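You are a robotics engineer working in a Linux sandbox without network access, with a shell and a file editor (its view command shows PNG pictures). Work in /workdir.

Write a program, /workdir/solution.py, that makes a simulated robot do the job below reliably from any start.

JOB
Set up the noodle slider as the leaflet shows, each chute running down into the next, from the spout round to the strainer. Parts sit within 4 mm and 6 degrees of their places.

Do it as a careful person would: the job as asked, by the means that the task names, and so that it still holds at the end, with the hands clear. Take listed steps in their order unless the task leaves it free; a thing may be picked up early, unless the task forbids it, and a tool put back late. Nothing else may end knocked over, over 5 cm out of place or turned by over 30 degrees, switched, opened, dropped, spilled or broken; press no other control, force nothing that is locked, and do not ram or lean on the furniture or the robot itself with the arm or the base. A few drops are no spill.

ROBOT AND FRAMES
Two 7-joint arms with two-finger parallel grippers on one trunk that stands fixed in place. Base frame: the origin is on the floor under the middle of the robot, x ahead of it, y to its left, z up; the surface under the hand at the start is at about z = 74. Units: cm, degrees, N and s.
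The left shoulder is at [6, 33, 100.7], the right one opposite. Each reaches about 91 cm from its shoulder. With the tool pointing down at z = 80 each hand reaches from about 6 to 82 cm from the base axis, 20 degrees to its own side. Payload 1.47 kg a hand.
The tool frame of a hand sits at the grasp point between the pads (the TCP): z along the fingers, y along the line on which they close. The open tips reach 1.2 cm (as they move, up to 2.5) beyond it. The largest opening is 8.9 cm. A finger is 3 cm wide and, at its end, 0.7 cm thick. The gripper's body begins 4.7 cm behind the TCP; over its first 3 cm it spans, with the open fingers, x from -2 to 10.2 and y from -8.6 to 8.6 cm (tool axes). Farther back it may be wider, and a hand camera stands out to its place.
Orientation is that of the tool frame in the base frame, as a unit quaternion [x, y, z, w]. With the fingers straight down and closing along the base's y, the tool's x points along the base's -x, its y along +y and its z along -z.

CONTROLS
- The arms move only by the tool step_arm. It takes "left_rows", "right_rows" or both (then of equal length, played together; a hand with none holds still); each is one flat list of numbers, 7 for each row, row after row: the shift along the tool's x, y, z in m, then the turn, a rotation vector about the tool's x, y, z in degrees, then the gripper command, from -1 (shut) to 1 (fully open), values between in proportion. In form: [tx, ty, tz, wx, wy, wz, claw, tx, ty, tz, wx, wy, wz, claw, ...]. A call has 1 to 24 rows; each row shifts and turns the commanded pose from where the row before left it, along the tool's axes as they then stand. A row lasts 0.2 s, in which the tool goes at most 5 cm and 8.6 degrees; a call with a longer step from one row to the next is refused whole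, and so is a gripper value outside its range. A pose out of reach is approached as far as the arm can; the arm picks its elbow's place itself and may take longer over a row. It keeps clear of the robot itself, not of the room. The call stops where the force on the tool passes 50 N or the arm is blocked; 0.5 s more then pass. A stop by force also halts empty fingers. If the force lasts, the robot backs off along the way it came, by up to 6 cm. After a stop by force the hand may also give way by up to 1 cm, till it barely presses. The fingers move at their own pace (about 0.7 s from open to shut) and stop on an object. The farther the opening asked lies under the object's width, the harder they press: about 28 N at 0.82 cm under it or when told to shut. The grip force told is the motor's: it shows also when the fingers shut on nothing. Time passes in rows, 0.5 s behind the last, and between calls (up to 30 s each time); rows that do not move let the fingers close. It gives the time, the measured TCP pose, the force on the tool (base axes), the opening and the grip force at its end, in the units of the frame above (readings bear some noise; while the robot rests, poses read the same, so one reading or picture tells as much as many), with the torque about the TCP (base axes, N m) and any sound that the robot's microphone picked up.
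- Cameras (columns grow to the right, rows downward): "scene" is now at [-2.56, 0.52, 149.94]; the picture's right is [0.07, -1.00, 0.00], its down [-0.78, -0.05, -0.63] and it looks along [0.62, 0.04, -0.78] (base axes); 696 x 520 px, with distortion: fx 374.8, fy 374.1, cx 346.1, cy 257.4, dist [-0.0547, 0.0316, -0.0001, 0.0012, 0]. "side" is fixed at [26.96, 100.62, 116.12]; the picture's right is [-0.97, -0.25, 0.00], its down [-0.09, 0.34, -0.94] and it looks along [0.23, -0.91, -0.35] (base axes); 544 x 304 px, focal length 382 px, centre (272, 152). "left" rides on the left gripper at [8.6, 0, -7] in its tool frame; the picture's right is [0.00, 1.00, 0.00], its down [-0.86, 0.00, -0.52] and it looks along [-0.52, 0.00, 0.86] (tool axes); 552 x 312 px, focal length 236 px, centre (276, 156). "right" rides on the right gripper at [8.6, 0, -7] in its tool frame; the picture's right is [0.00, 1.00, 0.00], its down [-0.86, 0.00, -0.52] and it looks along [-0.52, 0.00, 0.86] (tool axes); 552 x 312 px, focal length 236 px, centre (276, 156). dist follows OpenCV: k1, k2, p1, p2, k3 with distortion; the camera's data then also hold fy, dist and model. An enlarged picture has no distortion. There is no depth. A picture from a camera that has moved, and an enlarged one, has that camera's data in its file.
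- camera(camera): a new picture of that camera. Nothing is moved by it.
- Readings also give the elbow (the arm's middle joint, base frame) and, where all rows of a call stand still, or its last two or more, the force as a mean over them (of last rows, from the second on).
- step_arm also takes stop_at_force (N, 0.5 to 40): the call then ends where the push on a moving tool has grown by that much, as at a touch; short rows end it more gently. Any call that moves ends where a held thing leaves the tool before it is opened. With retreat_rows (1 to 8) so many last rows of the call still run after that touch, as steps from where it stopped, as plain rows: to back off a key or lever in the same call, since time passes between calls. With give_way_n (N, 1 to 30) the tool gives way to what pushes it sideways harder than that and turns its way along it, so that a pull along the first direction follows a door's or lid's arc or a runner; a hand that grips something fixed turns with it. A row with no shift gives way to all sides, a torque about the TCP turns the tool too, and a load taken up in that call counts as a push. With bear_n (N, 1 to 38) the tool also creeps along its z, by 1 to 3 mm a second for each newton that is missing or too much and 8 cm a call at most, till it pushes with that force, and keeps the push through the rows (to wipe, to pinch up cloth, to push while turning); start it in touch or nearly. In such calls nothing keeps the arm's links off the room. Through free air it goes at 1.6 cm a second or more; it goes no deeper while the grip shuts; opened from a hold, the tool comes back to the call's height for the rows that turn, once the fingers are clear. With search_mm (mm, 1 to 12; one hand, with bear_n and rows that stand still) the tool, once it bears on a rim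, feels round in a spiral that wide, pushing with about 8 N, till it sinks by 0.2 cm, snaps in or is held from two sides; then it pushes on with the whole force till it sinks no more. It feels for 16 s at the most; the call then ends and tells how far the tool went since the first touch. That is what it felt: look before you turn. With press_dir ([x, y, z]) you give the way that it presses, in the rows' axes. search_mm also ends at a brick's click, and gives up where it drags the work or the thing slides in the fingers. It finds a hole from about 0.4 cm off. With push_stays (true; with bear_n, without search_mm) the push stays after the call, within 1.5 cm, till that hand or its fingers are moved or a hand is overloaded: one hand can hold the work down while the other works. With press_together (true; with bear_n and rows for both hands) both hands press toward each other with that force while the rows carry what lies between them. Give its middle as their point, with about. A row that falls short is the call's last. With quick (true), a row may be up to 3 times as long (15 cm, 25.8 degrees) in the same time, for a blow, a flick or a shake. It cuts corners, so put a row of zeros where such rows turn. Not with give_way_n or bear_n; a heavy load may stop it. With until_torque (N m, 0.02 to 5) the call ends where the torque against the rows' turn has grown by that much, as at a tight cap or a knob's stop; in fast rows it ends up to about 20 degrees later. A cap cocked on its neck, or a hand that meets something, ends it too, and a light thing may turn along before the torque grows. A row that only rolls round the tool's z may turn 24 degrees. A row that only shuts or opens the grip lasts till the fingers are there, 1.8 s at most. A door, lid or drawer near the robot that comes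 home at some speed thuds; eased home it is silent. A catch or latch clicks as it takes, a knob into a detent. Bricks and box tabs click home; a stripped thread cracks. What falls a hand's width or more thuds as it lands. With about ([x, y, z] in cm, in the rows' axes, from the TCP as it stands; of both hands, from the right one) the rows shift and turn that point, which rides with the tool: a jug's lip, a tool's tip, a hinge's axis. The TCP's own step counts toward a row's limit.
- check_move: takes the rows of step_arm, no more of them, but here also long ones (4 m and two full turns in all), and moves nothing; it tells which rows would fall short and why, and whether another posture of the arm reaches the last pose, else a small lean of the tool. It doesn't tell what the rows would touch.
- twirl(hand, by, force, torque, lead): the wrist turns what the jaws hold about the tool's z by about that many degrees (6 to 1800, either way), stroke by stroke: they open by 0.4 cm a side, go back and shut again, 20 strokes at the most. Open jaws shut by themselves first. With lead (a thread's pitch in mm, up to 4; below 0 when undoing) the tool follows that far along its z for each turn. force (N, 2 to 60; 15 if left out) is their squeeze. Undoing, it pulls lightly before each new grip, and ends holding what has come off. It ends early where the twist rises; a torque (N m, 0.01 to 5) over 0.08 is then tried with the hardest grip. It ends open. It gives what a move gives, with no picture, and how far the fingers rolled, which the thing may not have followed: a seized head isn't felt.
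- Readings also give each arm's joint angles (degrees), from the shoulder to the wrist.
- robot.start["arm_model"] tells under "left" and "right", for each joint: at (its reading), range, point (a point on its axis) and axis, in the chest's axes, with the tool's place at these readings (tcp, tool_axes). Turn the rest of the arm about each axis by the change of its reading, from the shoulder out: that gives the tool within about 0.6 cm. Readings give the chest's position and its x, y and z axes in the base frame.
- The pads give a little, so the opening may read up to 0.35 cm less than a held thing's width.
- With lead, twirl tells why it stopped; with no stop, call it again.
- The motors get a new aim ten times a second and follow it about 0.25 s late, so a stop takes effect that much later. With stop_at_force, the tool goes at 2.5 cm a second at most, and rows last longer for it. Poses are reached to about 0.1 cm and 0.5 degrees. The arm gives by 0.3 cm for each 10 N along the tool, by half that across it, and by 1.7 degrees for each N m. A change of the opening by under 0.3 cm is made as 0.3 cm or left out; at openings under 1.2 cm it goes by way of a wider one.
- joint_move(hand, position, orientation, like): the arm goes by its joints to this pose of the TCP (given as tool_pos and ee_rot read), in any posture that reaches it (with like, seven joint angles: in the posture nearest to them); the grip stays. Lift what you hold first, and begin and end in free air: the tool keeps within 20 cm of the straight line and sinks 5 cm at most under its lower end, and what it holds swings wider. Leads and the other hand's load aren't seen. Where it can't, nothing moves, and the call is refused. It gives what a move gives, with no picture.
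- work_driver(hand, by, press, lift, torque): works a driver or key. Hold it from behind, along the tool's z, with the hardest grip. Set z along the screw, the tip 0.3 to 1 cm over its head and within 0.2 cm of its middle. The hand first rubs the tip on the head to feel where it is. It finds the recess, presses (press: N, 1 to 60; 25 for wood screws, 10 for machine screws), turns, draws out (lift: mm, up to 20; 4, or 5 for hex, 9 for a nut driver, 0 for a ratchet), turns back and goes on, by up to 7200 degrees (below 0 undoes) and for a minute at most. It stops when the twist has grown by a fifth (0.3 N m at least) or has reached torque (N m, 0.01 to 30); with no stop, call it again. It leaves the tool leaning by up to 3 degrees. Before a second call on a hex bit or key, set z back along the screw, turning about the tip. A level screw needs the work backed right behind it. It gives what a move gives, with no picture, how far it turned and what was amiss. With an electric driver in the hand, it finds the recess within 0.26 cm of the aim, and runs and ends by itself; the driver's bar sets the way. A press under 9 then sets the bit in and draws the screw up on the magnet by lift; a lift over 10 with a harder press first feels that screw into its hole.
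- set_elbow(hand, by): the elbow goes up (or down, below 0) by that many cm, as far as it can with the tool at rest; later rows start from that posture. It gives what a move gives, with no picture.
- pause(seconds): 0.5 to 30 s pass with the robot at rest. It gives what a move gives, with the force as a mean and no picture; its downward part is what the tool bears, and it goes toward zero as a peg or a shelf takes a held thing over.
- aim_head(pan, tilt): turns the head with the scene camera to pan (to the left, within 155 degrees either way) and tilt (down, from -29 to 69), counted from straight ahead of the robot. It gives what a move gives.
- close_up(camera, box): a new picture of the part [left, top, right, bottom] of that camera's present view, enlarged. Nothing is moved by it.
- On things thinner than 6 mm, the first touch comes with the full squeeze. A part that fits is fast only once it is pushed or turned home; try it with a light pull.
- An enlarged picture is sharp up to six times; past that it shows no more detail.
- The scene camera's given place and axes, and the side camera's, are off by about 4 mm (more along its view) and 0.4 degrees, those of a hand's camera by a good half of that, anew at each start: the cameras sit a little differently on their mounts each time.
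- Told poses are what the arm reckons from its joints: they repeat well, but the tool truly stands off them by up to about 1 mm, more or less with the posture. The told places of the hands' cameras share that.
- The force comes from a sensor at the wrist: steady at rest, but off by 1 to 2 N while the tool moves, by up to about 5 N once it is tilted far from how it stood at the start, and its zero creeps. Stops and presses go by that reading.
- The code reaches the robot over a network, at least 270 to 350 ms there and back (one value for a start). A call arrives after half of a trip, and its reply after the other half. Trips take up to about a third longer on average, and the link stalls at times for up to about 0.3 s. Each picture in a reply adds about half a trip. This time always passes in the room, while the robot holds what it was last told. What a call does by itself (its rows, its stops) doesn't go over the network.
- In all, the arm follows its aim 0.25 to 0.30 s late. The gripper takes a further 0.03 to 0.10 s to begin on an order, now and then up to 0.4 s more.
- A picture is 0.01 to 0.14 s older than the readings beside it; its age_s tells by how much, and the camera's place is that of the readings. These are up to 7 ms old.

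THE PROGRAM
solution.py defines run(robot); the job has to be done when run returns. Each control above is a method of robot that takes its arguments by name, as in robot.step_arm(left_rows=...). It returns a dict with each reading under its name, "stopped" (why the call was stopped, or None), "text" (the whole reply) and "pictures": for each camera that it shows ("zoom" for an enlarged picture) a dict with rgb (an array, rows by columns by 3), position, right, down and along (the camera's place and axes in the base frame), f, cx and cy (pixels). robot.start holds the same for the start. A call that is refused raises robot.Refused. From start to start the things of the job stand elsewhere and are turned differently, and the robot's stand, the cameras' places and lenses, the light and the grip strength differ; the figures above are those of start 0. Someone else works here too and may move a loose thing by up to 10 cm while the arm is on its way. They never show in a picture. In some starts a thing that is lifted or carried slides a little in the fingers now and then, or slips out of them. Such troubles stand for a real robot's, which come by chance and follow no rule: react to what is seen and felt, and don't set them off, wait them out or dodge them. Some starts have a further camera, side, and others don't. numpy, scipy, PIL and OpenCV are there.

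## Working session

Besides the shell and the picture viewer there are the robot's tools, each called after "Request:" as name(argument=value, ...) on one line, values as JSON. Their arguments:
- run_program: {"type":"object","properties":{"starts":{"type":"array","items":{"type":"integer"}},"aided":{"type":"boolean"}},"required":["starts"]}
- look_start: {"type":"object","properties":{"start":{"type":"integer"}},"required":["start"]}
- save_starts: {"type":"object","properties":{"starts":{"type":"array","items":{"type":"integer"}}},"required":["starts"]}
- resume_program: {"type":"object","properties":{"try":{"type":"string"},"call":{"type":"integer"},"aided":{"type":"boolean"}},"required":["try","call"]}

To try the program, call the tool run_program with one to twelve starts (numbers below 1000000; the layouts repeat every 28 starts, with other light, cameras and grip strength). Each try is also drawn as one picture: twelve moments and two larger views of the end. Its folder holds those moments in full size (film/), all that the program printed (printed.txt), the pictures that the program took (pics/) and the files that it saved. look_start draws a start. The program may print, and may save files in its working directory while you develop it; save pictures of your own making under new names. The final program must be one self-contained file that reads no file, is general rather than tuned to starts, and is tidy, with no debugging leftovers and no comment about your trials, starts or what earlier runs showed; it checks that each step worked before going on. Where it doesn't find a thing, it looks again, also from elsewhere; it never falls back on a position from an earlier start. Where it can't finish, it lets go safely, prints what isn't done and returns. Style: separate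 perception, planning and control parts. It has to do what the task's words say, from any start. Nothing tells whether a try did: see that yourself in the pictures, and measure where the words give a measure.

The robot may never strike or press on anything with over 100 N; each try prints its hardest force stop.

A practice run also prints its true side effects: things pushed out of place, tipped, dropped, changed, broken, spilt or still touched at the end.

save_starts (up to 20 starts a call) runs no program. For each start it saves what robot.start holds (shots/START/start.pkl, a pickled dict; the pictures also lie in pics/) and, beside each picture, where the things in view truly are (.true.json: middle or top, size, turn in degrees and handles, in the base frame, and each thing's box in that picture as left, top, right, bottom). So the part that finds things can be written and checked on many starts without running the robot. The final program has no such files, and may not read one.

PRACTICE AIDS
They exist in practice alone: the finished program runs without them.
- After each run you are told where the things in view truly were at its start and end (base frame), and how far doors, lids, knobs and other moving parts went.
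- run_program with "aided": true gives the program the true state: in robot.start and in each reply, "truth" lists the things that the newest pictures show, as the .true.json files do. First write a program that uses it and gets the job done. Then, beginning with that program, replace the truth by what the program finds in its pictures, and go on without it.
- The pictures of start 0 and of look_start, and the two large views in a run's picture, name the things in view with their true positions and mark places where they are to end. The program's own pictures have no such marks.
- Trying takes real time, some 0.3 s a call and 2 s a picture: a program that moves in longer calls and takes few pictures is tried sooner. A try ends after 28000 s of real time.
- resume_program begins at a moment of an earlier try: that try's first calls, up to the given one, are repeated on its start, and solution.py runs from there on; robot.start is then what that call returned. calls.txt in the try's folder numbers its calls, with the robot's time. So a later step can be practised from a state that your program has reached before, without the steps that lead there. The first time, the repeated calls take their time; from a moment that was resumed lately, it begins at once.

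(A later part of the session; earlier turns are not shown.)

```bash
cd /workdir && cat src/38_scene.py src/50_control.py
```

```text
TABLE = 74.0


def upright(pose):
    return make_pose(pose[:3, 3]) @ turn(Z, heading(pose[:, 0]))


class Scene:
    """What is known of the things on the table, and how views bring it up to date."""

    def __init__(self, steps):
        self.steps, self.table = steps, TABLE
        self.base, self.holder = Thing("base", BASE), Thing("pillar holder", HOLDER)
        self.fixtures = [self.base, Thing("carton", CARTON), Thing("leaflet", LEAFLET), self.holder]
        self.parts = [Thing("chute" if step.kind is CHUTE else step.name, step.kind)
                      for step in sorted(steps, key=lambda step: (step.kind is not CHUTE, -step.kind.shape.radius))]

    def placed(self, *but):
        """The things that stand somewhere; a lost one counts as being where it was last seen."""
        return [t for t in self.fixtures + self.parts if t.pose is not None and not t.held_by and t not in but]

    def bodies(self, *but):
        return [thing.body for thing in self.placed(*but) if not thing.lost]

    def loose(self, kind):
        return [part for part in self.parts if part.kind is kind and part.step is None and not part.lost]

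    def part_of(self, step):
        return next((part for part in self.parts if part.step is step and not part.lost), None)

    def undone(self):
        return [step for step in self.steps if self.part_of(step) is None]

    def carrier_of(self, step):
        return self.part_of(step.carrier) if step.carrier else self.base

    def place_of(self, step):
        """Where the part has to go: onto its carrier as that stands, turned as the leaflet shows if the play allows."""
        meant, seat = self.base.pose @ step.place, self.carrier_of(step).pose @ step.seat
        twist = wrap(heading(seat[:, 0]) - heading(meant[:, 0]))
        return shift(*seat[:3, 3]) @ turn(Z, twist - np.clip(twist, -1.5, 1.5)) @ make_pose(rotation=meant[:3, :3])

    def holder_seats(self, kind):
        """The poses in which a part of this kind may stand in a free hole of the holder."""
        if kind not in RODS or self.holder.lost:
            return []
        seats = [self.holder.pose @ hole @ shift(z=-PEG_LENGTH) for hole in HOLDER_HOLES]
        return [seat for seat in seats if not self.taken(seat)]

    def hints(self, thing):
        """Where to look first for a lost thing."""
        return self.holder_seats(thing.kind) + ([] if thing.pose is None or thing.step else [thing.pose])

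    def on_table(self, points, margin=0):
        x, y, _ = np.transpose(points)
        if self.base.pose is None:
            return (25 < x) & (x < 80) & (abs(y) < 40)
        return (abs(x - self.base.centre[0] - 8) < 34 - margin) & (abs(y - self.base.centre[1]) < 75 - margin)

    def update(self, views):
        """Checks the known things in a wide view and the closer ones after it, and searches for the lost."""
        for things in (self.fixtures, self.parts):
            suited = {thing: views[:1] if thing.kind.shape.radius > 17 else views[1:] for thing in things}
            for thing in things:
                if not (thing.lost or thing.held_by):
                    self.review(thing, suited[thing])
            for thing in things:
                if thing.lost and not thing.astray:
                    self.find(thing, suited[thing])

    def rebase(self, pose):
        """Takes the base's pose as the hands' cameras found it; all else is to be found anew from there."""
        error, self.table = pose @ invert(self.base.pose), pose[2, 3]
        for thing in self.placed():
            thing.pose, thing.lost = error @ thing.pose, thing is not self.base

    def review(self, thing, views):
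        shape, others = thing.kind.shape, self.bodies(thing)
        shown, coloured = coverage(views, shape, thing.pose, others)
        if shown < 0.4 or thing.step and coloured > 0.6:
            return
        fit = fit_pose(views, shape, thing.pose, (0.5, 0.5, 0.1, 0.1, 0.1, 2), others)
        if credit(views, shape, fit, others) < thing.kind.credible:
            thing.lost = True
        elif thing.step is None and distance_between(fit.pose, thing.pose) > 0.35:
            self.relocate(thing, fit.pose)

    def relocate(self, thing, pose):
        if thing is self.base and thing.pose is not None:
            for part in self.parts:
                if part.step:
                    part.pose = pose @ invert(thing.pose) @ part.pose
        if thing is self.holder:
            for part in self.parts:
                part.lost |= part.kind in RODS and not (part.step or part.astray)
        thing.pose, thing.step, thing.lost = upright(pose) if tilt_of(pose) < 3 else pose, None, False

    def find_seated(self, thing, views):
        """Looks for the thing in the free seats of its kind; tells whether it sits right in one."""
        shape, others = thing.kind.shape, self.bodies()
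        for step in self.undone():
            if step.kind is thing.kind and self.base.pose is not None and self.carrier_of(step):
                fit = best_fit(views, shape, [self.place_of(step) @ sag for sag in step.sags], (0.3, 0.3, 0.2, 1, 1, 1), others)
                if credit(views, shape, fit, others) > 0.6 and self.sits_right(step, fit.pose):
                    thing.pose, thing.step, thing.lost, thing.astray = fit.pose, step, False, False
                    return True
        return False

    def find(self, thing, views):
        """Searches for the thing upright: in the seat that it had, in the holder, where it was, and then all over the table."""
        if thing.step and self.find_seated(thing, views):
            return
        kind, others = thing.kind, self.bodies()
        best, slack = (kind.credible, None), 0.5 + kind.shape.radius / 25
        for guess in itertools.chain(self.hints(thing), likely_places(views, kind, self.table, self.on_table, others)):
            if not self.taken(guess):
                fit = best_fit(views, kind.shape, [guess] if kind in RODS else kind.alike(guess), (slack, slack, 0.1, 0.1, 0.1, 7), others)
                sure = credit(views, kind.shape, fit, others)
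                if sure > best[0] and not self.taken(fit.pose):
                    best = sure, fit.pose
                if best[0] > 0.85:
                    break
        if best[1] is not None:
            self.relocate(thing, best[1])

    def traces_of(self, part, views):
        """Points at which single views have something like the part, the likeliest first."""
        region = partial(self.on_table, margin=5)
        matches = [match_silhouettes([view], part.kind.shape, self.bodies(), self.table, region)[0] for view in views]
        return [apply(pose, part.kind.shape.centre) for score, pose in sorted(matches, key=lambda match: -match[0]) if score > 0.3]

    def locate(self, part, views):
        """Searches views from several sides for the part: in its seat, leaning where it may stand, and in any attitude."""
        if self.find_seated(part, views):
            return
        kind, shape, others = part.kind, part.kind.shape, self.bodies()
        guesses = [fit_pose(views, shape, hint, (0.4, 0.4, 0.3, 5, 5, 10), others, hint).pose for hint in self.hints(part)]
        guesses += rough_poses(views, kind, others, self.table, self.on_table)
        fits = [best_fit(views, shape, kind.alike(guess), (0.3, 0.3, 0.3, 4, 4, 8), others) for guess in guesses]
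        sure, pose = max(((credit(views, shape, fit, others), fit.pose) for fit in fits if not self.taken(fit.pose)),
                         key=itemgetter(0), default=(0, None))
        if sure < 0.5:
            return
        if kind in RODS:
            # Its ends are alike: the foot is the lower one, or else the one nearer to where the foot last was.
            last = pose if part.pose is None else part.pose
            pose = min((pose, shape.turned(pose, turn(Y, 180))), key=lambda end: distance_between(end, last) - 12 * end[2, 2])
        self.relocate(part, pose)

    def taken(self, pose):
        return any(distance_between(pose, part.pose) < 1.5 for part in self.parts if not (part.lost or part.held_by))

    def sits_right(self, step, pose):
        """Whether a part in this pose is down in its seat and stands as it should."""
        def near(place):
            offset = apply(pose, step.kind.shape.centre) - apply(place, step.kind.shape.centre)
            twist = 0 if step.kind.turns > 4 else abs(wrap(heading(pose[:, 0]) - heading(place[:, 0])))
            return offset[2] < 0.35 and np.linalg.norm(offset[:2]) < 0.55 and tilt_of(invert(place) @ pose) < 3.2 and twist < 5

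        return any(near(step.kind.nearest(self.place_of(step) @ sag, pose)) for sag in step.sags)

    def measure(self, thing, views, guesses, spread):
        """Fits the thing to close views; tells whether it is about where it was thought to be."""
        others = self.bodies(thing)
        fit = best_fit(views, thing.kind.shape, guesses, spread, others)
        thing.lost = credit(views, thing.kind.shape, fit, others) < 0.28
        if not thing.lost:
            thing.pose = thing.kind.nearest(fit.pose, thing.pose)
        return not thing.lost

    def measure_seat(self, step, views, seat):
        """Fits the carrier to close views of the seat; tells whether it is about where it was."""
        carrier = self.carrier_of(step)
        spread = (0.2, 0.2, 0.15, 0.1, 0.1, 0.3 if carrier is self.base else 2)
        fit = fit_pose(views, carrier.kind.shape, carrier.pose, spread, self.bodies(carrier), axes=shift(*seat))
        if min(fit.quality, 2 * fit.firmness) > 0.25:
            carrier.pose = fit.pose
        return carrier.pose is fit.pose

    def measure_hold(self, kind, views, tool, hold):
        """A held part's pose in the tool frame, which may have slid from the given one; None if it doesn't show."""
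        others, best = self.bodies(), None
        for slack, slid in ((1, 0), (3, 0), (6, 0), (3, 0.6), (3, 1.2), (3, 1.8), (3, 2.4)):
            spread = slack * np.array([0.15, 0.08, 0.15, 1, 2, 1.5])
            fit = fit_pose(views, kind.shape, shift(z=-slid) @ tool @ hold, spread, others, axes=tool @ shift(z=1.5))
            if best is None or fit.support > 1.1 * best.support:
                best = fit
        return invert(tool) @ best.pose if credit(views, kind.shape, best, others) > 0.28 else None


# ------------------------------------------------------------------- control

FULL_OPENING = 8.88


class Trouble(Exception):
    """A step did not go as planned."""


class Link:
    """The robot's controls and its newest readings."""

    def __init__(self, robot):
        self.robot, self.readings = robot, dict(robot.start)

    def call(self, control, **arguments):
        try:
            reply = getattr(self.robot, control)(**arguments)
        except self.robot.Refused as refusal:
            raise Trouble(f"{control} was refused: {refusal}") from refusal
        self.readings.update(reply)
        return reply

    def tool_pose(self, side):
        return make_pose(self.readings[f"{side}_tool_pos"], Rotation.from_quat(self.readings[f"{side}_ee_rot"]).as_matrix())


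class Arm:
    def __init__(self, link, side):
        self.link, self.side = link, side
        self.opening = FULL_OPENING       # as last asked for
        self.thing = None                 # what it holds
        self.hold = None                  # that thing's pose in the tool frame,
        self.girth = None                 # its width between the pads,
        self.origin = None                # and where it lay, unless it came from the other hand

    @property
    def pose(self):
        return self.link.tool_pose(self.side)

    @property
    def width(self):
        return self.link.readings[f"{self.side}_grip_width"]

    @property
    def wrench(self):
        return np.array([self.link.readings[f"{self.side}_{name}"] for name in ("contact_force", "moment")])

    @property
    def upward_force(self):
        return self.wrench[0, 2]

    @property
    def twisted(self):
        """Whether the upper arm has drifted into a roll, which in time drives the shoulder's joints to their limits."""
        return abs(self.link.readings[f"{self.side}_joint angles"][2]) > 12

    @property
    def load(self):
        return Load(self.girth, self.thing.kind.shape, self.hold) if self.thing else Load(max(self.opening, self.width))

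    @property
    def bodies(self):
        """Its fingers and what they hold."""
        held = [(self.thing.kind.shape, self.pose @ self.hold)] if self.thing else []
        return [(finger_shape(round(self.width, 1)), self.pose), *held]

    def grip(self, thing, girth):
        self.set_opening(0)
        if abs(self.width - girth) > 0.5:
            raise Trouble(f"the fingers didn't shut on the {thing.name}")
        self.thing, self.hold, self.girth = thing, invert(self.pose) @ thing.pose, girth
        self.origin, thing.held_by = None if thing.held_by else thing.pose, self

    def part_with(self):
        """Notes that this hand no longer holds its thing, and gives that."""
        thing, self.thing = self.thing, None
        if thing.held_by is self:
            thing.pose, thing.held_by = self.pose @ self.hold, None
        return thing

    def play(self, poses, **options):
        """Leads the tool through the poses, one to a row; tells why it stopped, or None."""
        claw = 2 * self.opening / FULL_OPENING - 1
        for chunk in np.array_split(np.array(poses), -(-len(poses) // 24)):
            steps = [invert(a) @ b for a, b in zip([self.pose, *chunk], chunk)]
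            rows = [float(value) for step in steps for value in (*step[:3, 3] / 100, *rotation_vector(step), claw)]
            stopped = self.link.call("step_arm", **{f"{self.side}_rows": rows}, **options)["stopped"]
            if self.thing and ("left the tool" in str(stopped) or self.width < self.girth - 0.7):
                thing = self.part_with()
                thing.pose, thing.lost, thing.astray = shift(z=TABLE - thing.kind.shape.bottom(thing.pose)) @ thing.pose, True, True
                raise Trouble(f"the {thing.name} slipped out of the fingers")
            if stopped:
                return stopped
            if distance_between(self.pose, chunk[-1]) > 1.2 or angle_between(self.pose, chunk[-1]) > 3:
                return "it fell short"
        return None

    def move(self, *waypoints, pace=3.6):
        """Goes through free air, easing in and out of each waypoint; pace is the longest row."""
        poses = []
        for start, goal in zip((self.pose, *waypoints), waypoints):
            length, angle = sweep_between(self.side, start, goal)
            count = int(np.pi / 2 * max(length / pace, angle / 6.0)) + 1
            poses += list(poses_between(self.side, start, goal, (1 - np.cos(np.linspace(0, np.pi, count + 1)[1:])) / 2))
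        stopped = self.play(poses)
        if stopped:
            raise Trouble(f"the {self.side} arm stopped: {stopped}")

    def slide(self, offset, pace, **options):
        """Shifts the tool without turning it, then rests so that the force reads true."""
        count = int(np.linalg.norm(offset) / pace) + 1
        shares = [*np.linspace(0, 1, count + 1)[1:], 1, 1]
        return self.play([shift(*share * np.asarray(offset)) @ self.pose for share in shares], **options)

    def lower_into(self, tool):
        """Lowers the tool into this pose, exactly as far as the held part's foot goes. The arm rounds steps under a
        millimetre or half a degree, so each shift goes together with a step up or down, and the least turns are left out."""
        foot = self.hold[:3, 3]
        for rise in (0.3, 0) * 3:
            turned = tool if angle_between(self.pose, tool) > 0.3 else self.pose
            goal = shift(*apply(tool, foot) + rise * Z - apply(turned, foot)) @ turned
            self.play([*poses_between(self.side, self.pose, goal, [0.5]), goal, goal, goal])
            miss = apply(tool, foot) - apply(self.pose, foot)
            if rise == 0 and np.linalg.norm(miss[:2]) < 0.5 * self.thing.kind.play and angle_between(self.pose, tool) < 0.3:
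                return

    def poke(self, tool, most_unloaded):
        """Lowers the tool towards this pose in short steps, minding the force. It pushes the held part home if that goes
        in, and else comes back up. Gives the height at which it was borne, 0 for home, and how far off its axis."""
        entry, foot = self.thing.kind.entry, self.hold[:3, 3]
        self.lower_into(shift(z=entry + 0.45) @ tool)
        idle, unloaded, sunk = self.wrench, min(self.upward_force, most_unloaded), 0
        while sunk < entry + 1.4:
            step = 0.25 if sunk else 0.45
            self.slide(-step * Z, pace=0.15)
            sunk += step
            height, push = apply(self.pose, foot)[2] - apply(tool, foot)[2], self.upward_force - unloaded
            if push > (self.thing.kind.nudge if height > 0.62 * entry else 10):
                break
        (force, moment), lever = self.wrench - idle, self.pose[:3, :3] @ foot
        touch = (lever[2] * force + np.cross(Z, 100 * moment)) / max(force[2], 2) - lever
        home = push > 3 and height < min(0.35, 0.7 * entry)
        self.slide((max(0.04 * push, 0.12) if home else sunk + 0.3) * Z, pace=0.4)
        return 0 if home else height + 0.02 * push, touch[:2]

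    def insert(self, tool, search, tries):
        """Tries the held part round where this tool pose puts it, as long as it comes down on the seat's rim;
        tells whether it went home."""
        entry = self.thing.kind.entry
        if self.feel(shift(z=entry + 0.9) @ tool, force=5, pace=0.5):
            self.slide(1.0 * Z, pace=0.5)
            return False
        self.slide(0 * Z, pace=1)
        most_unloaded = self.upward_force + 1.5
        for _ in range(tries):
            aim = search.aim()
            height, touch = self.poke(shift(*aim) @ tool, most_unloaded)
            if height == 0 or abs(height - entry) > 0.5:
                break
            search.note_miss(aim, touch)
        return height == 0

    def feel(self, goal, force, pace):
        """Goes straight towards the goal; tells whether a touch ended the move."""
        count = int(max(distance_between(self.pose, goal) / pace, angle_between(self.pose, goal) / 2)) + 1
        poses = poses_between(self.side, self.pose, goal, np.linspace(0, 1, count + 1)[1:])
        return self.play(poses, stop_at_force=force) is not None

    def set_opening(self, opening):
        self.opening = min(opening, FULL_OPENING)
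        self.play([self.pose] * 2)

    def raise_elbow(self):
        """Brings the elbow back up to where the planner counts on it, if it has drifted off."""
        elbow = self.link.readings[f"{self.side}_elbow"]
        highest = postures(self.side, self.pose).links[0, 0]
        if np.linalg.norm(highest - elbow) > 10:
            self.link.call("set_elbow", hand=self.side, by=float(max(highest[2] - elbow[2], 0) + 1))

    def jump(self, goal):
        """Goes by the joints, into the posture that the planner counts on."""
        self.link.call("joint_move", hand=self.side, position=goal[:3, 3].tolist(),
                       orientation=Rotation.from_matrix(goal[:3, :3]).as_quat().tolist(),
                       like=postures(self.side, goal).joints[0].tolist())
```

```bash
cd /workdir && cat src/60_job.py
```

```text
# ------------------------------------------------------------------- the job

PARKING = {side: shift(30, y, 112) @ turn(Z, 180) @ DOWN for side, y in (("left", 53), ("right", -53))}
HEAD_PANS, HEAD_TILT = (3.0, 18.0, -14.0), 52.0
ATTEMPTS = 8


def is_parked(arm):
    return distance_between(arm.pose, PARKING[arm.side]) < 2


class Job:
    def __init__(self, robot):
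        self.link = Link(robot)
        self.arms = {side: Arm(self.link, side) for side in SHOULDERS}
        self.eyes = Eyes(self.link, self.arms)
        self.scene = Scene(leaflet_steps())
        self.calibrated = False
        self.plan = None                  # under way
        self.failed = []                  # the reaches of plans that were broken off
        self.setbacks = Counter()         # by step

    # Getting about

    def partner(self, arm):
        return next(other for other in self.arms.values() if other is not arm)

    def obstacles(self, arm=None, but=None):
        """All that stands about but one thing and, for an arm, the other arm with what that holds."""
        bodies, level = [thing.body for thing in self.scene.placed(but)], self.scene.table
        if arm:
            other = self.partner(arm)
            bodies += [*limb_bodies(other.side, other.pose), (HAND_SHAPE, other.pose), *other.bodies[:1 if other.thing is but else 2]]
        return Obstacles(bodies, min(level, but.kind.shape.bottom(but.pose)) if but else level)

    def route(self, arm, goal):
        way = arm.side, arm.pose, goal, arm.load, self.obstacles(arm)
        route = plan_route(*way) or plan_route(*way, caution=0.3)
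        if route is None:
            raise Trouble(f"the {arm.side} hand has no clear way")
        return route

    def travel(self, arm, goal):
        if all(map(is_parked, self.arms.values())):
            # Taken by the joints, the long sweep doesn't roll the upper arm.
            with suppress(Trouble):
                arm.jump(high_over(arm.side, goal[:3, 3]))
        arm.move(*self.route(arm, goal))
        arm.raise_elbow()

    def park(self, arm):
        if not is_parked(arm):
            arm.raise_elbow()
            arm.move(*self.route(arm, PARKING[arm.side]))
            if arm.twisted:
                arm.jump(PARKING[arm.side])

    # Looking

    def scene_views(self):
        middle = np.array([50, 0, TABLE + 3]) if self.scene.base.pose is None else self.scene.base.centre
        return [self.eyes.view("scene")] + [self.eyes.view_of("scene", middle + (3, y, 0), 25) for y in (-32, 5, 38)]

    def survey(self):
        """Looks over the table with the hands out of the way, and with the head turned too if something is lost."""
        for arm in self.arms.values():
            self.park(arm)
        for pan in HEAD_PANS:
            self.link.call("aim_head", pan=pan, tilt=HEAD_TILT)
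            self.scene.update(self.scene_views())
            if not any(thing.lost and not thing.astray for thing in (self.scene.base, *self.scene.parts)):
                break
        if self.scene.base.lost:
            raise Trouble("the base is nowhere to be seen")

    def search(self, part):
        """Looks for a lost part with the hands: where the head sees something like it, where it was, and then all over."""
        self.link.call("aim_head", pan=HEAD_PANS[0], tilt=HEAD_TILT)
        last = self.scene.base.centre if part.pose is None else part.centre
        lookouts = [np.array([x, y, self.scene.table]) for x in (38, 62) for y in (-48, -24, 0, 24, 48)]
        lookouts.sort(key=lambda point: np.linalg.norm(point - last))
        visited = []
        for point in self.scene.traces_of(part, self.scene_views()[1:]) + [last] + lookouts:
            if part.lost and all(np.linalg.norm(point - other) > 8 for other in visited):
                visited.append(point)
                if views := self.views_round(point):
                    self.scene.locate(part, views)
        for arm in self.arms.values():
            self.park(arm)

    def views_round(self, point):
        """Views of the point from three sides, by the hand that gets at it best."""
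        obstacles, sides = self.obstacles(), sorted(SHOULDERS, key=lambda side: np.linalg.norm(point - SHOULDERS[side]))
        options = [(side, plan_viewpoints(side, point, distance, 3, obstacles)) for distance in (30, 38) for side in sides]
        side, tools = max(options, key=lambda option: len(option[1]))
        arm, views = self.arms[side], []
        self.park(self.partner(arm))
        arm.opening = FULL_OPENING
        for tool in tools:
            with suppress(Trouble):
                self.travel(arm, tool)
                views.append(self.eyes.view(side))
        return views

    def calibrate(self):
        """Finds the errors of the cameras' mounts and colours, and the table's height, from views of the base."""
        base, poses = self.scene.base, []
        others = self.scene.bodies(base)
        for side, arm in self.arms.items():
            views, fits = [], []
            for tool in plan_viewpoints(side, base.centre, 31, 4, self.obstacles()):
                self.travel(arm, tool)
                view = self.eyes.view(side)
                fit = fit_pose([view], BASE.shape, base.pose, (0.7, 0.7, 0.5, 0.6, 0.6, 1), others)
                if fit.quality > 0.6:
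                    views.append(view)
                    fits.append(fit)
            if len(fits) < 2:
                raise Trouble("the base doesn't show well")
            poses.append(self.eyes.calibrate(side, views, fits, upright(base.pose), (1, 1, 0.15, 0.03, 0.03, 2), (0.3, 0.3)))
            self.park(arm)
        self.scene.rebase(upright(np.mean(poses, axis=0)))
        self.eyes.view("scene")
        view = self.eyes.view_of("scene", base.centre, 15)
        fit = fit_pose([view], BASE.shape, base.pose, (0.8, 0.8, 0.8, 0.6, 0.6, 1), others)
        if fit.quality > 0.6:
            self.eyes.calibrate("scene", [view], [fit], base.pose, np.full(6, 0.01), (0.5, 0.45))
        self.calibrated = True

    def measure(self, arm, thing, guesses, spread):
        return self.scene.measure(thing, self.eyes.views_of(arm.side, thing.kind, guesses[0]), guesses, spread)

    def measure_hold(self, arm):
        """Sees how the held part sits in the fingers; tells whether it showed."""
        views = self.eyes.views_of(arm.side, arm.thing.kind, arm.pose @ arm.hold)
        hold = self.scene.measure_hold(arm.thing.kind, views, self.eyes.tool_in(arm.side, views[0]), arm.hold)
        if hold is not None:
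            arm.hold = hold
        arm.thing.pose = arm.pose @ arm.hold
        return hold is not None

    def measure_seat(self, step, setting):
        """Looks at the step's seat from two sides, with the empty hand turned as it will set the part in."""
        arm, carrier = self.arms[setting.side], self.scene.carrier_of(step)
        seat = apply(self.scene.place_of(step), (0, 0, step.kind.entry / 2))
        corners = apply(carrier.pose, carrier.kind.shape.corners)
        landmarks = corners[np.linalg.norm(corners - seat, axis=1) < 3.8]
        nearby = [thing.body for thing in self.scene.placed() if np.linalg.norm(thing.centre - seat) < 22]
        arm.opening, views = 1.5, []
        glances = plan_glances(arm.side, setting.above, arm.opening, landmarks, self.obstacles(), nearby)
        for tool in sorted(glances, key=lambda tool: distance_between(tool, arm.pose)):
            self.travel(arm, tool)
            views.append(self.eyes.view_of(arm.side, seat, 4.5))
        if not self.scene.measure_seat(step, views, seat):
            raise Trouble(f"the seat for the {step.name} isn't where it should be")

    # Choosing how

    def bias(self, reach):
        """Reaches like those that failed cost more, and so do changes to the plan that is under way."""
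        cost = 0.5 * sum(map(reach.resembles, self.failed))
        if self.plan:
            planned = self.plan.taking if isinstance(reach, Taking) else self.plan.setting
            cost += angle_between(reach.tool, planned.tool) / 60 + 3 * (reach.side != planned.side)
        return cost

    def planner(self, part, step):
        return Planner(self.scene, part, self.scene.base.pose @ step.place, self.obstacles(but=part), self.bias)

    def make_plan(self, parts, step):
        """Plans for the first of the parts that one hand can bring to the step's place, or else two."""
        planners = [self.planner(part, step) for part in parts]
        for way, planner in itertools.product((Planner.direct, Planner.by_handover), planners):
            if plan := way(planner):
                self.plan = plan
                return plan
        for part in parts:
            part.lost = True
        raise Trouble("no grasp takes the part to its place")

    # Moving parts

    def approach(self, taking, revise):
        """Brings the hand before the part and looks at it from there, till revise() gives a taking from about there."""
        thing = taking.thing
        for look in range(5):
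            arm, hover = self.arms[taking.side], taking.tool @ shift(z=-HOVER)
            if not thing.held_by:
                self.park(self.partner(arm))
            arm.opening = taking.room[1]
            if look and distance_between(hover, arm.pose) < 2 and angle_between(hover, arm.pose) < 12:
                arm.move(hover)
                return taking
            self.travel(arm, hover)
            spread = (0.35, 0.35, 0.12, 0.3, 0.3, 10) if thing.stands else (0.4, 0.4, 0.4, 3, 3, 10)
            if not self.measure(arm, thing, [thing.pose] if look or thing.held_by else thing.kind.alike(thing.pose), spread):
                raise Trouble(f"the {thing.name} isn't where it should be")
            taking = revise()
        raise Trouble(f"the {thing.name} doesn't stay in its place")

    def take(self, taking, revise):
        """Grips the part and gives the arm that holds it."""
        taking = self.approach(taking, revise)
        arm, thing = self.arms[taking.side], taking.thing
        if arm.feel(taking.tool, force=6, pace=0.5):
            if distance_between(arm.pose, taking.tool) > 0.5:
                raise Trouble(f"the fingers met something before the {thing.name}")
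            arm.slide(-0.2 * arm.pose[:3, 2], pace=0.2)
        elif self.measure(arm, thing, [thing.pose], (0.2, 0.2, 0.1, 0.3, 0.3, 2) if thing.stands else (0.2, 0.2, 0.2, 1.5, 1.5, 3)):
            if distance_between(arm.pose, thing.pose @ taking.grasp.pose) > 0.08:
                arm.move(thing.pose @ taking.grasp.pose)
        elif thing.stands:
            raise Trouble(f"the {thing.name} is no longer between the fingers")
        arm.grip(thing, taking.grasp.width)
        thing.lost = False
        return arm

    def hand_over(self, giver, step):
        """Passes the held part to the other hand, in a grasp with which that can set it in."""
        thing, taker = giver.thing, self.partner(giver)
        self.measure_hold(giver)
        handover = self.planner(thing, step).handover(giver.side, Grasp(invert(giver.hold), giver.girth))
        if handover is None:
            raise Trouble(f"the {taker.side} hand can't take over the {thing.name}")
        self.plan.setting = handover.setting
        self.travel(giver, handover.pose @ invert(giver.hold))
        self.measure_hold(giver)

        def taking():
            reach = Taking(taker.side, thing, handover.grasp, thing.pose @ handover.grasp.pose, self.obstacles(taker, thing))
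            if reach.cost == np.inf:
                raise Trouble(f"the {taker.side} hand has no room at the {thing.name}")
            return reach

        self.take(taking(), taking)
        self.let_go(giver)
        self.park(giver)
        return taker

    def set_in(self, arm, goal):
        """Brings the held part to the goal, from straight above; where it doesn't go in, it feels round."""
        kind, name = arm.thing.kind, arm.thing.name
        self.measure_hold(arm)
        self.travel(arm, shift(z=kind.lift) @ goal @ invert(arm.hold))
        searches = {twist: SeatSearch(kind, goal) for twist in kind.twists}
        for number, twist in enumerate((0, *(6 * kind.twists)[:6])):
            if not self.measure_hold(arm) and number > 1:
                raise Trouble(f"the {name} doesn't show well in the fingers")
            tool = goal @ turn(Z, twist) @ invert(arm.hold)
            if self.obstacles().least_gap(arm.side, [tool], Load(arm.width)) < 0.01:
                raise Trouble(f"the fingers have no room to set the {name} in")
            if arm.insert(tool, searches[twist], 6 if number else 1):
                self.measure_hold(arm)
                if arm.thing.pose[2, 3] < goal[2, 3] + 0.5 and tilt_of(invert(goal) @ arm.thing.pose) < 3.5:
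                    return
                arm.slide((kind.entry + 1.0) * Z, pace=0.4)
        raise Trouble(f"the {name} doesn't go in")

    def let_go(self, arm):
        """Opens the fingers as far as there is room, draws the hand back and gives the thing that it held."""
        thing, obstacles = arm.part_with(), self.obstacles(arm)
        gaps = {spare: min(obstacles.hand_gap(arm.pose, arm.width + spare), 0.3) for spare in (1.6, 1.0, 0.6, 0.4)}
        arm.set_opening(arm.width + (max(gaps, key=gaps.get) if any(gaps.values()) else min(gaps)))
        arm.move(arm.pose @ shift(z=-2.5), arm.pose @ shift(z=-HOVER), pace=1.2)
        return thing

    def mount(self, step):
        parts = rank_parts(self.scene, step)
        if not parts:
            self.setbacks[step] += 2
            raise Trouble("the part is nowhere to be seen")
        part = self.make_plan(parts, step).taking.thing
        self.measure_seat(step, self.plan.setting)
        arm = self.take(self.plan.taking, lambda: self.make_plan([part], step).taking)
        arm.move(shift(z=part.kind.lift) @ arm.pose, pace=0.8)
        if arm.side != self.plan.setting.side:
            arm = self.hand_over(arm, step)
        goal = part.kind.nearest(self.scene.place_of(step), self.plan.setting.tool @ arm.hold)
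        self.set_in(arm, goal)
        if tilt_of(step.sags[0]) > 1:
            # Eased most of the way into its sag, it doesn't tip over with a jolt.
            arm.move(poses_between(arm.side, arm.pose, part.pose @ step.sags[0] @ invert(arm.hold), [0.8])[0], pace=0.2)
        self.let_go(arm)
        if not self.measure(arm, part, [goal @ sag for sag in step.sags], (0.25, 0.25, 0.3, 1.5, 1.5, 3)):
            raise Trouble(f"the {part.name} doesn't show in its place")
        if not self.scene.sits_right(step, part.pose):
            part.lost = part.astray = True
            raise Trouble(f"the {part.name} doesn't sit right")
        part.pose, part.step, part.astray = part.kind.nearest(part.pose, self.scene.base.pose @ step.place), step, False

    # Setbacks

    def back_off(self, arm):
        """Frees an empty hand from what it was at, and parks it."""
        if not is_parked(arm):
            if arm.opening < arm.width + 0.2:
                arm.set_opening(arm.width + 1.0)
            if self.obstacles(arm).least_gap(arm.side, [arm.pose], arm.load) < 2:
                arm.slide(-4 * arm.pose[:3, 2], pace=1.2)
            self.park(arm)

    def put_down(self, arm):
        """Leaves the held part in a resting place or, failing that, on whatever is under the hand."""
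        thing = arm.thing
        arm.slide(thing.kind.lift * Z, pace=0.8)
        self.measure_hold(arm)
        grasp, obstacles = Grasp(invert(arm.hold), arm.girth), self.obstacles(arm)
        places = (place for place in resting_places(self.scene, thing, arm.origin)
                  if any(s.side == arm.side and s.cost < np.inf for s in Setting.options(thing, place, [grasp], obstacles)))
        for place in itertools.islice(places, 2):
            with suppress(Trouble):
                self.set_in(arm, place)
                self.let_go(arm)
            if arm.thing is None:
                return
        arm.feel(shift(z=self.scene.table - 2 - thing.kind.shape.bottom(arm.pose @ arm.hold)) @ arm.pose, force=4, pace=0.5)
        self.let_go(arm)
        thing.lost = thing.astray = True

    def recover(self):
        """Ends whatever was under way, with both hands empty and parked."""
        for arm in sorted(self.arms.values(), key=lambda arm: arm.thing is not None):
            with suppress(Trouble):
                if arm.thing:
                    self.put_down(arm)
            with suppress(Trouble):
                if arm.thing is None:
                    self.back_off(arm)

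    # From start to end

    def prepare(self):
        for arm in self.arms.values():
            arm.slide(max(107 - arm.pose[2, 3], 0) * Z, pace=3)
            arm.jump(PARKING[arm.side])
        self.survey()
        self.calibrate()

    def assemble(self):
        """Takes the steps in their order, looking over the table before each and after the last."""
        step = self.scene.steps[0]
        for _ in range(3 * len(self.scene.steps) + ATTEMPTS):
            self.plan = None
            try:
                if not self.calibrated:
                    self.prepare()
                self.survey()
                for part in self.scene.parts:
                    if part.lost:
                        self.search(part)
                if not self.scene.undone():
                    return
                step = self.scene.undone()[0]
                self.mount(step)
            except Trouble as trouble:
                print(f"At the {step.name}: {trouble}.")
                self.setbacks[step] += 1
                self.failed += [self.plan.taking, self.plan.setting] if self.plan else []
                for part in self.scene.parts:
                    part.astray |= part.lost and self.setbacks[step] > 1
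                self.recover()
                if self.setbacks[step] >= ATTEMPTS:
                    return


def run(robot):
    job = Job(robot)
    job.assemble()
    job.recover()
    undone = ", ".join(step.name for step in job.scene.undone())
    print(f"Not done: {undone}." if undone else "The noodle slider is set up.")
```

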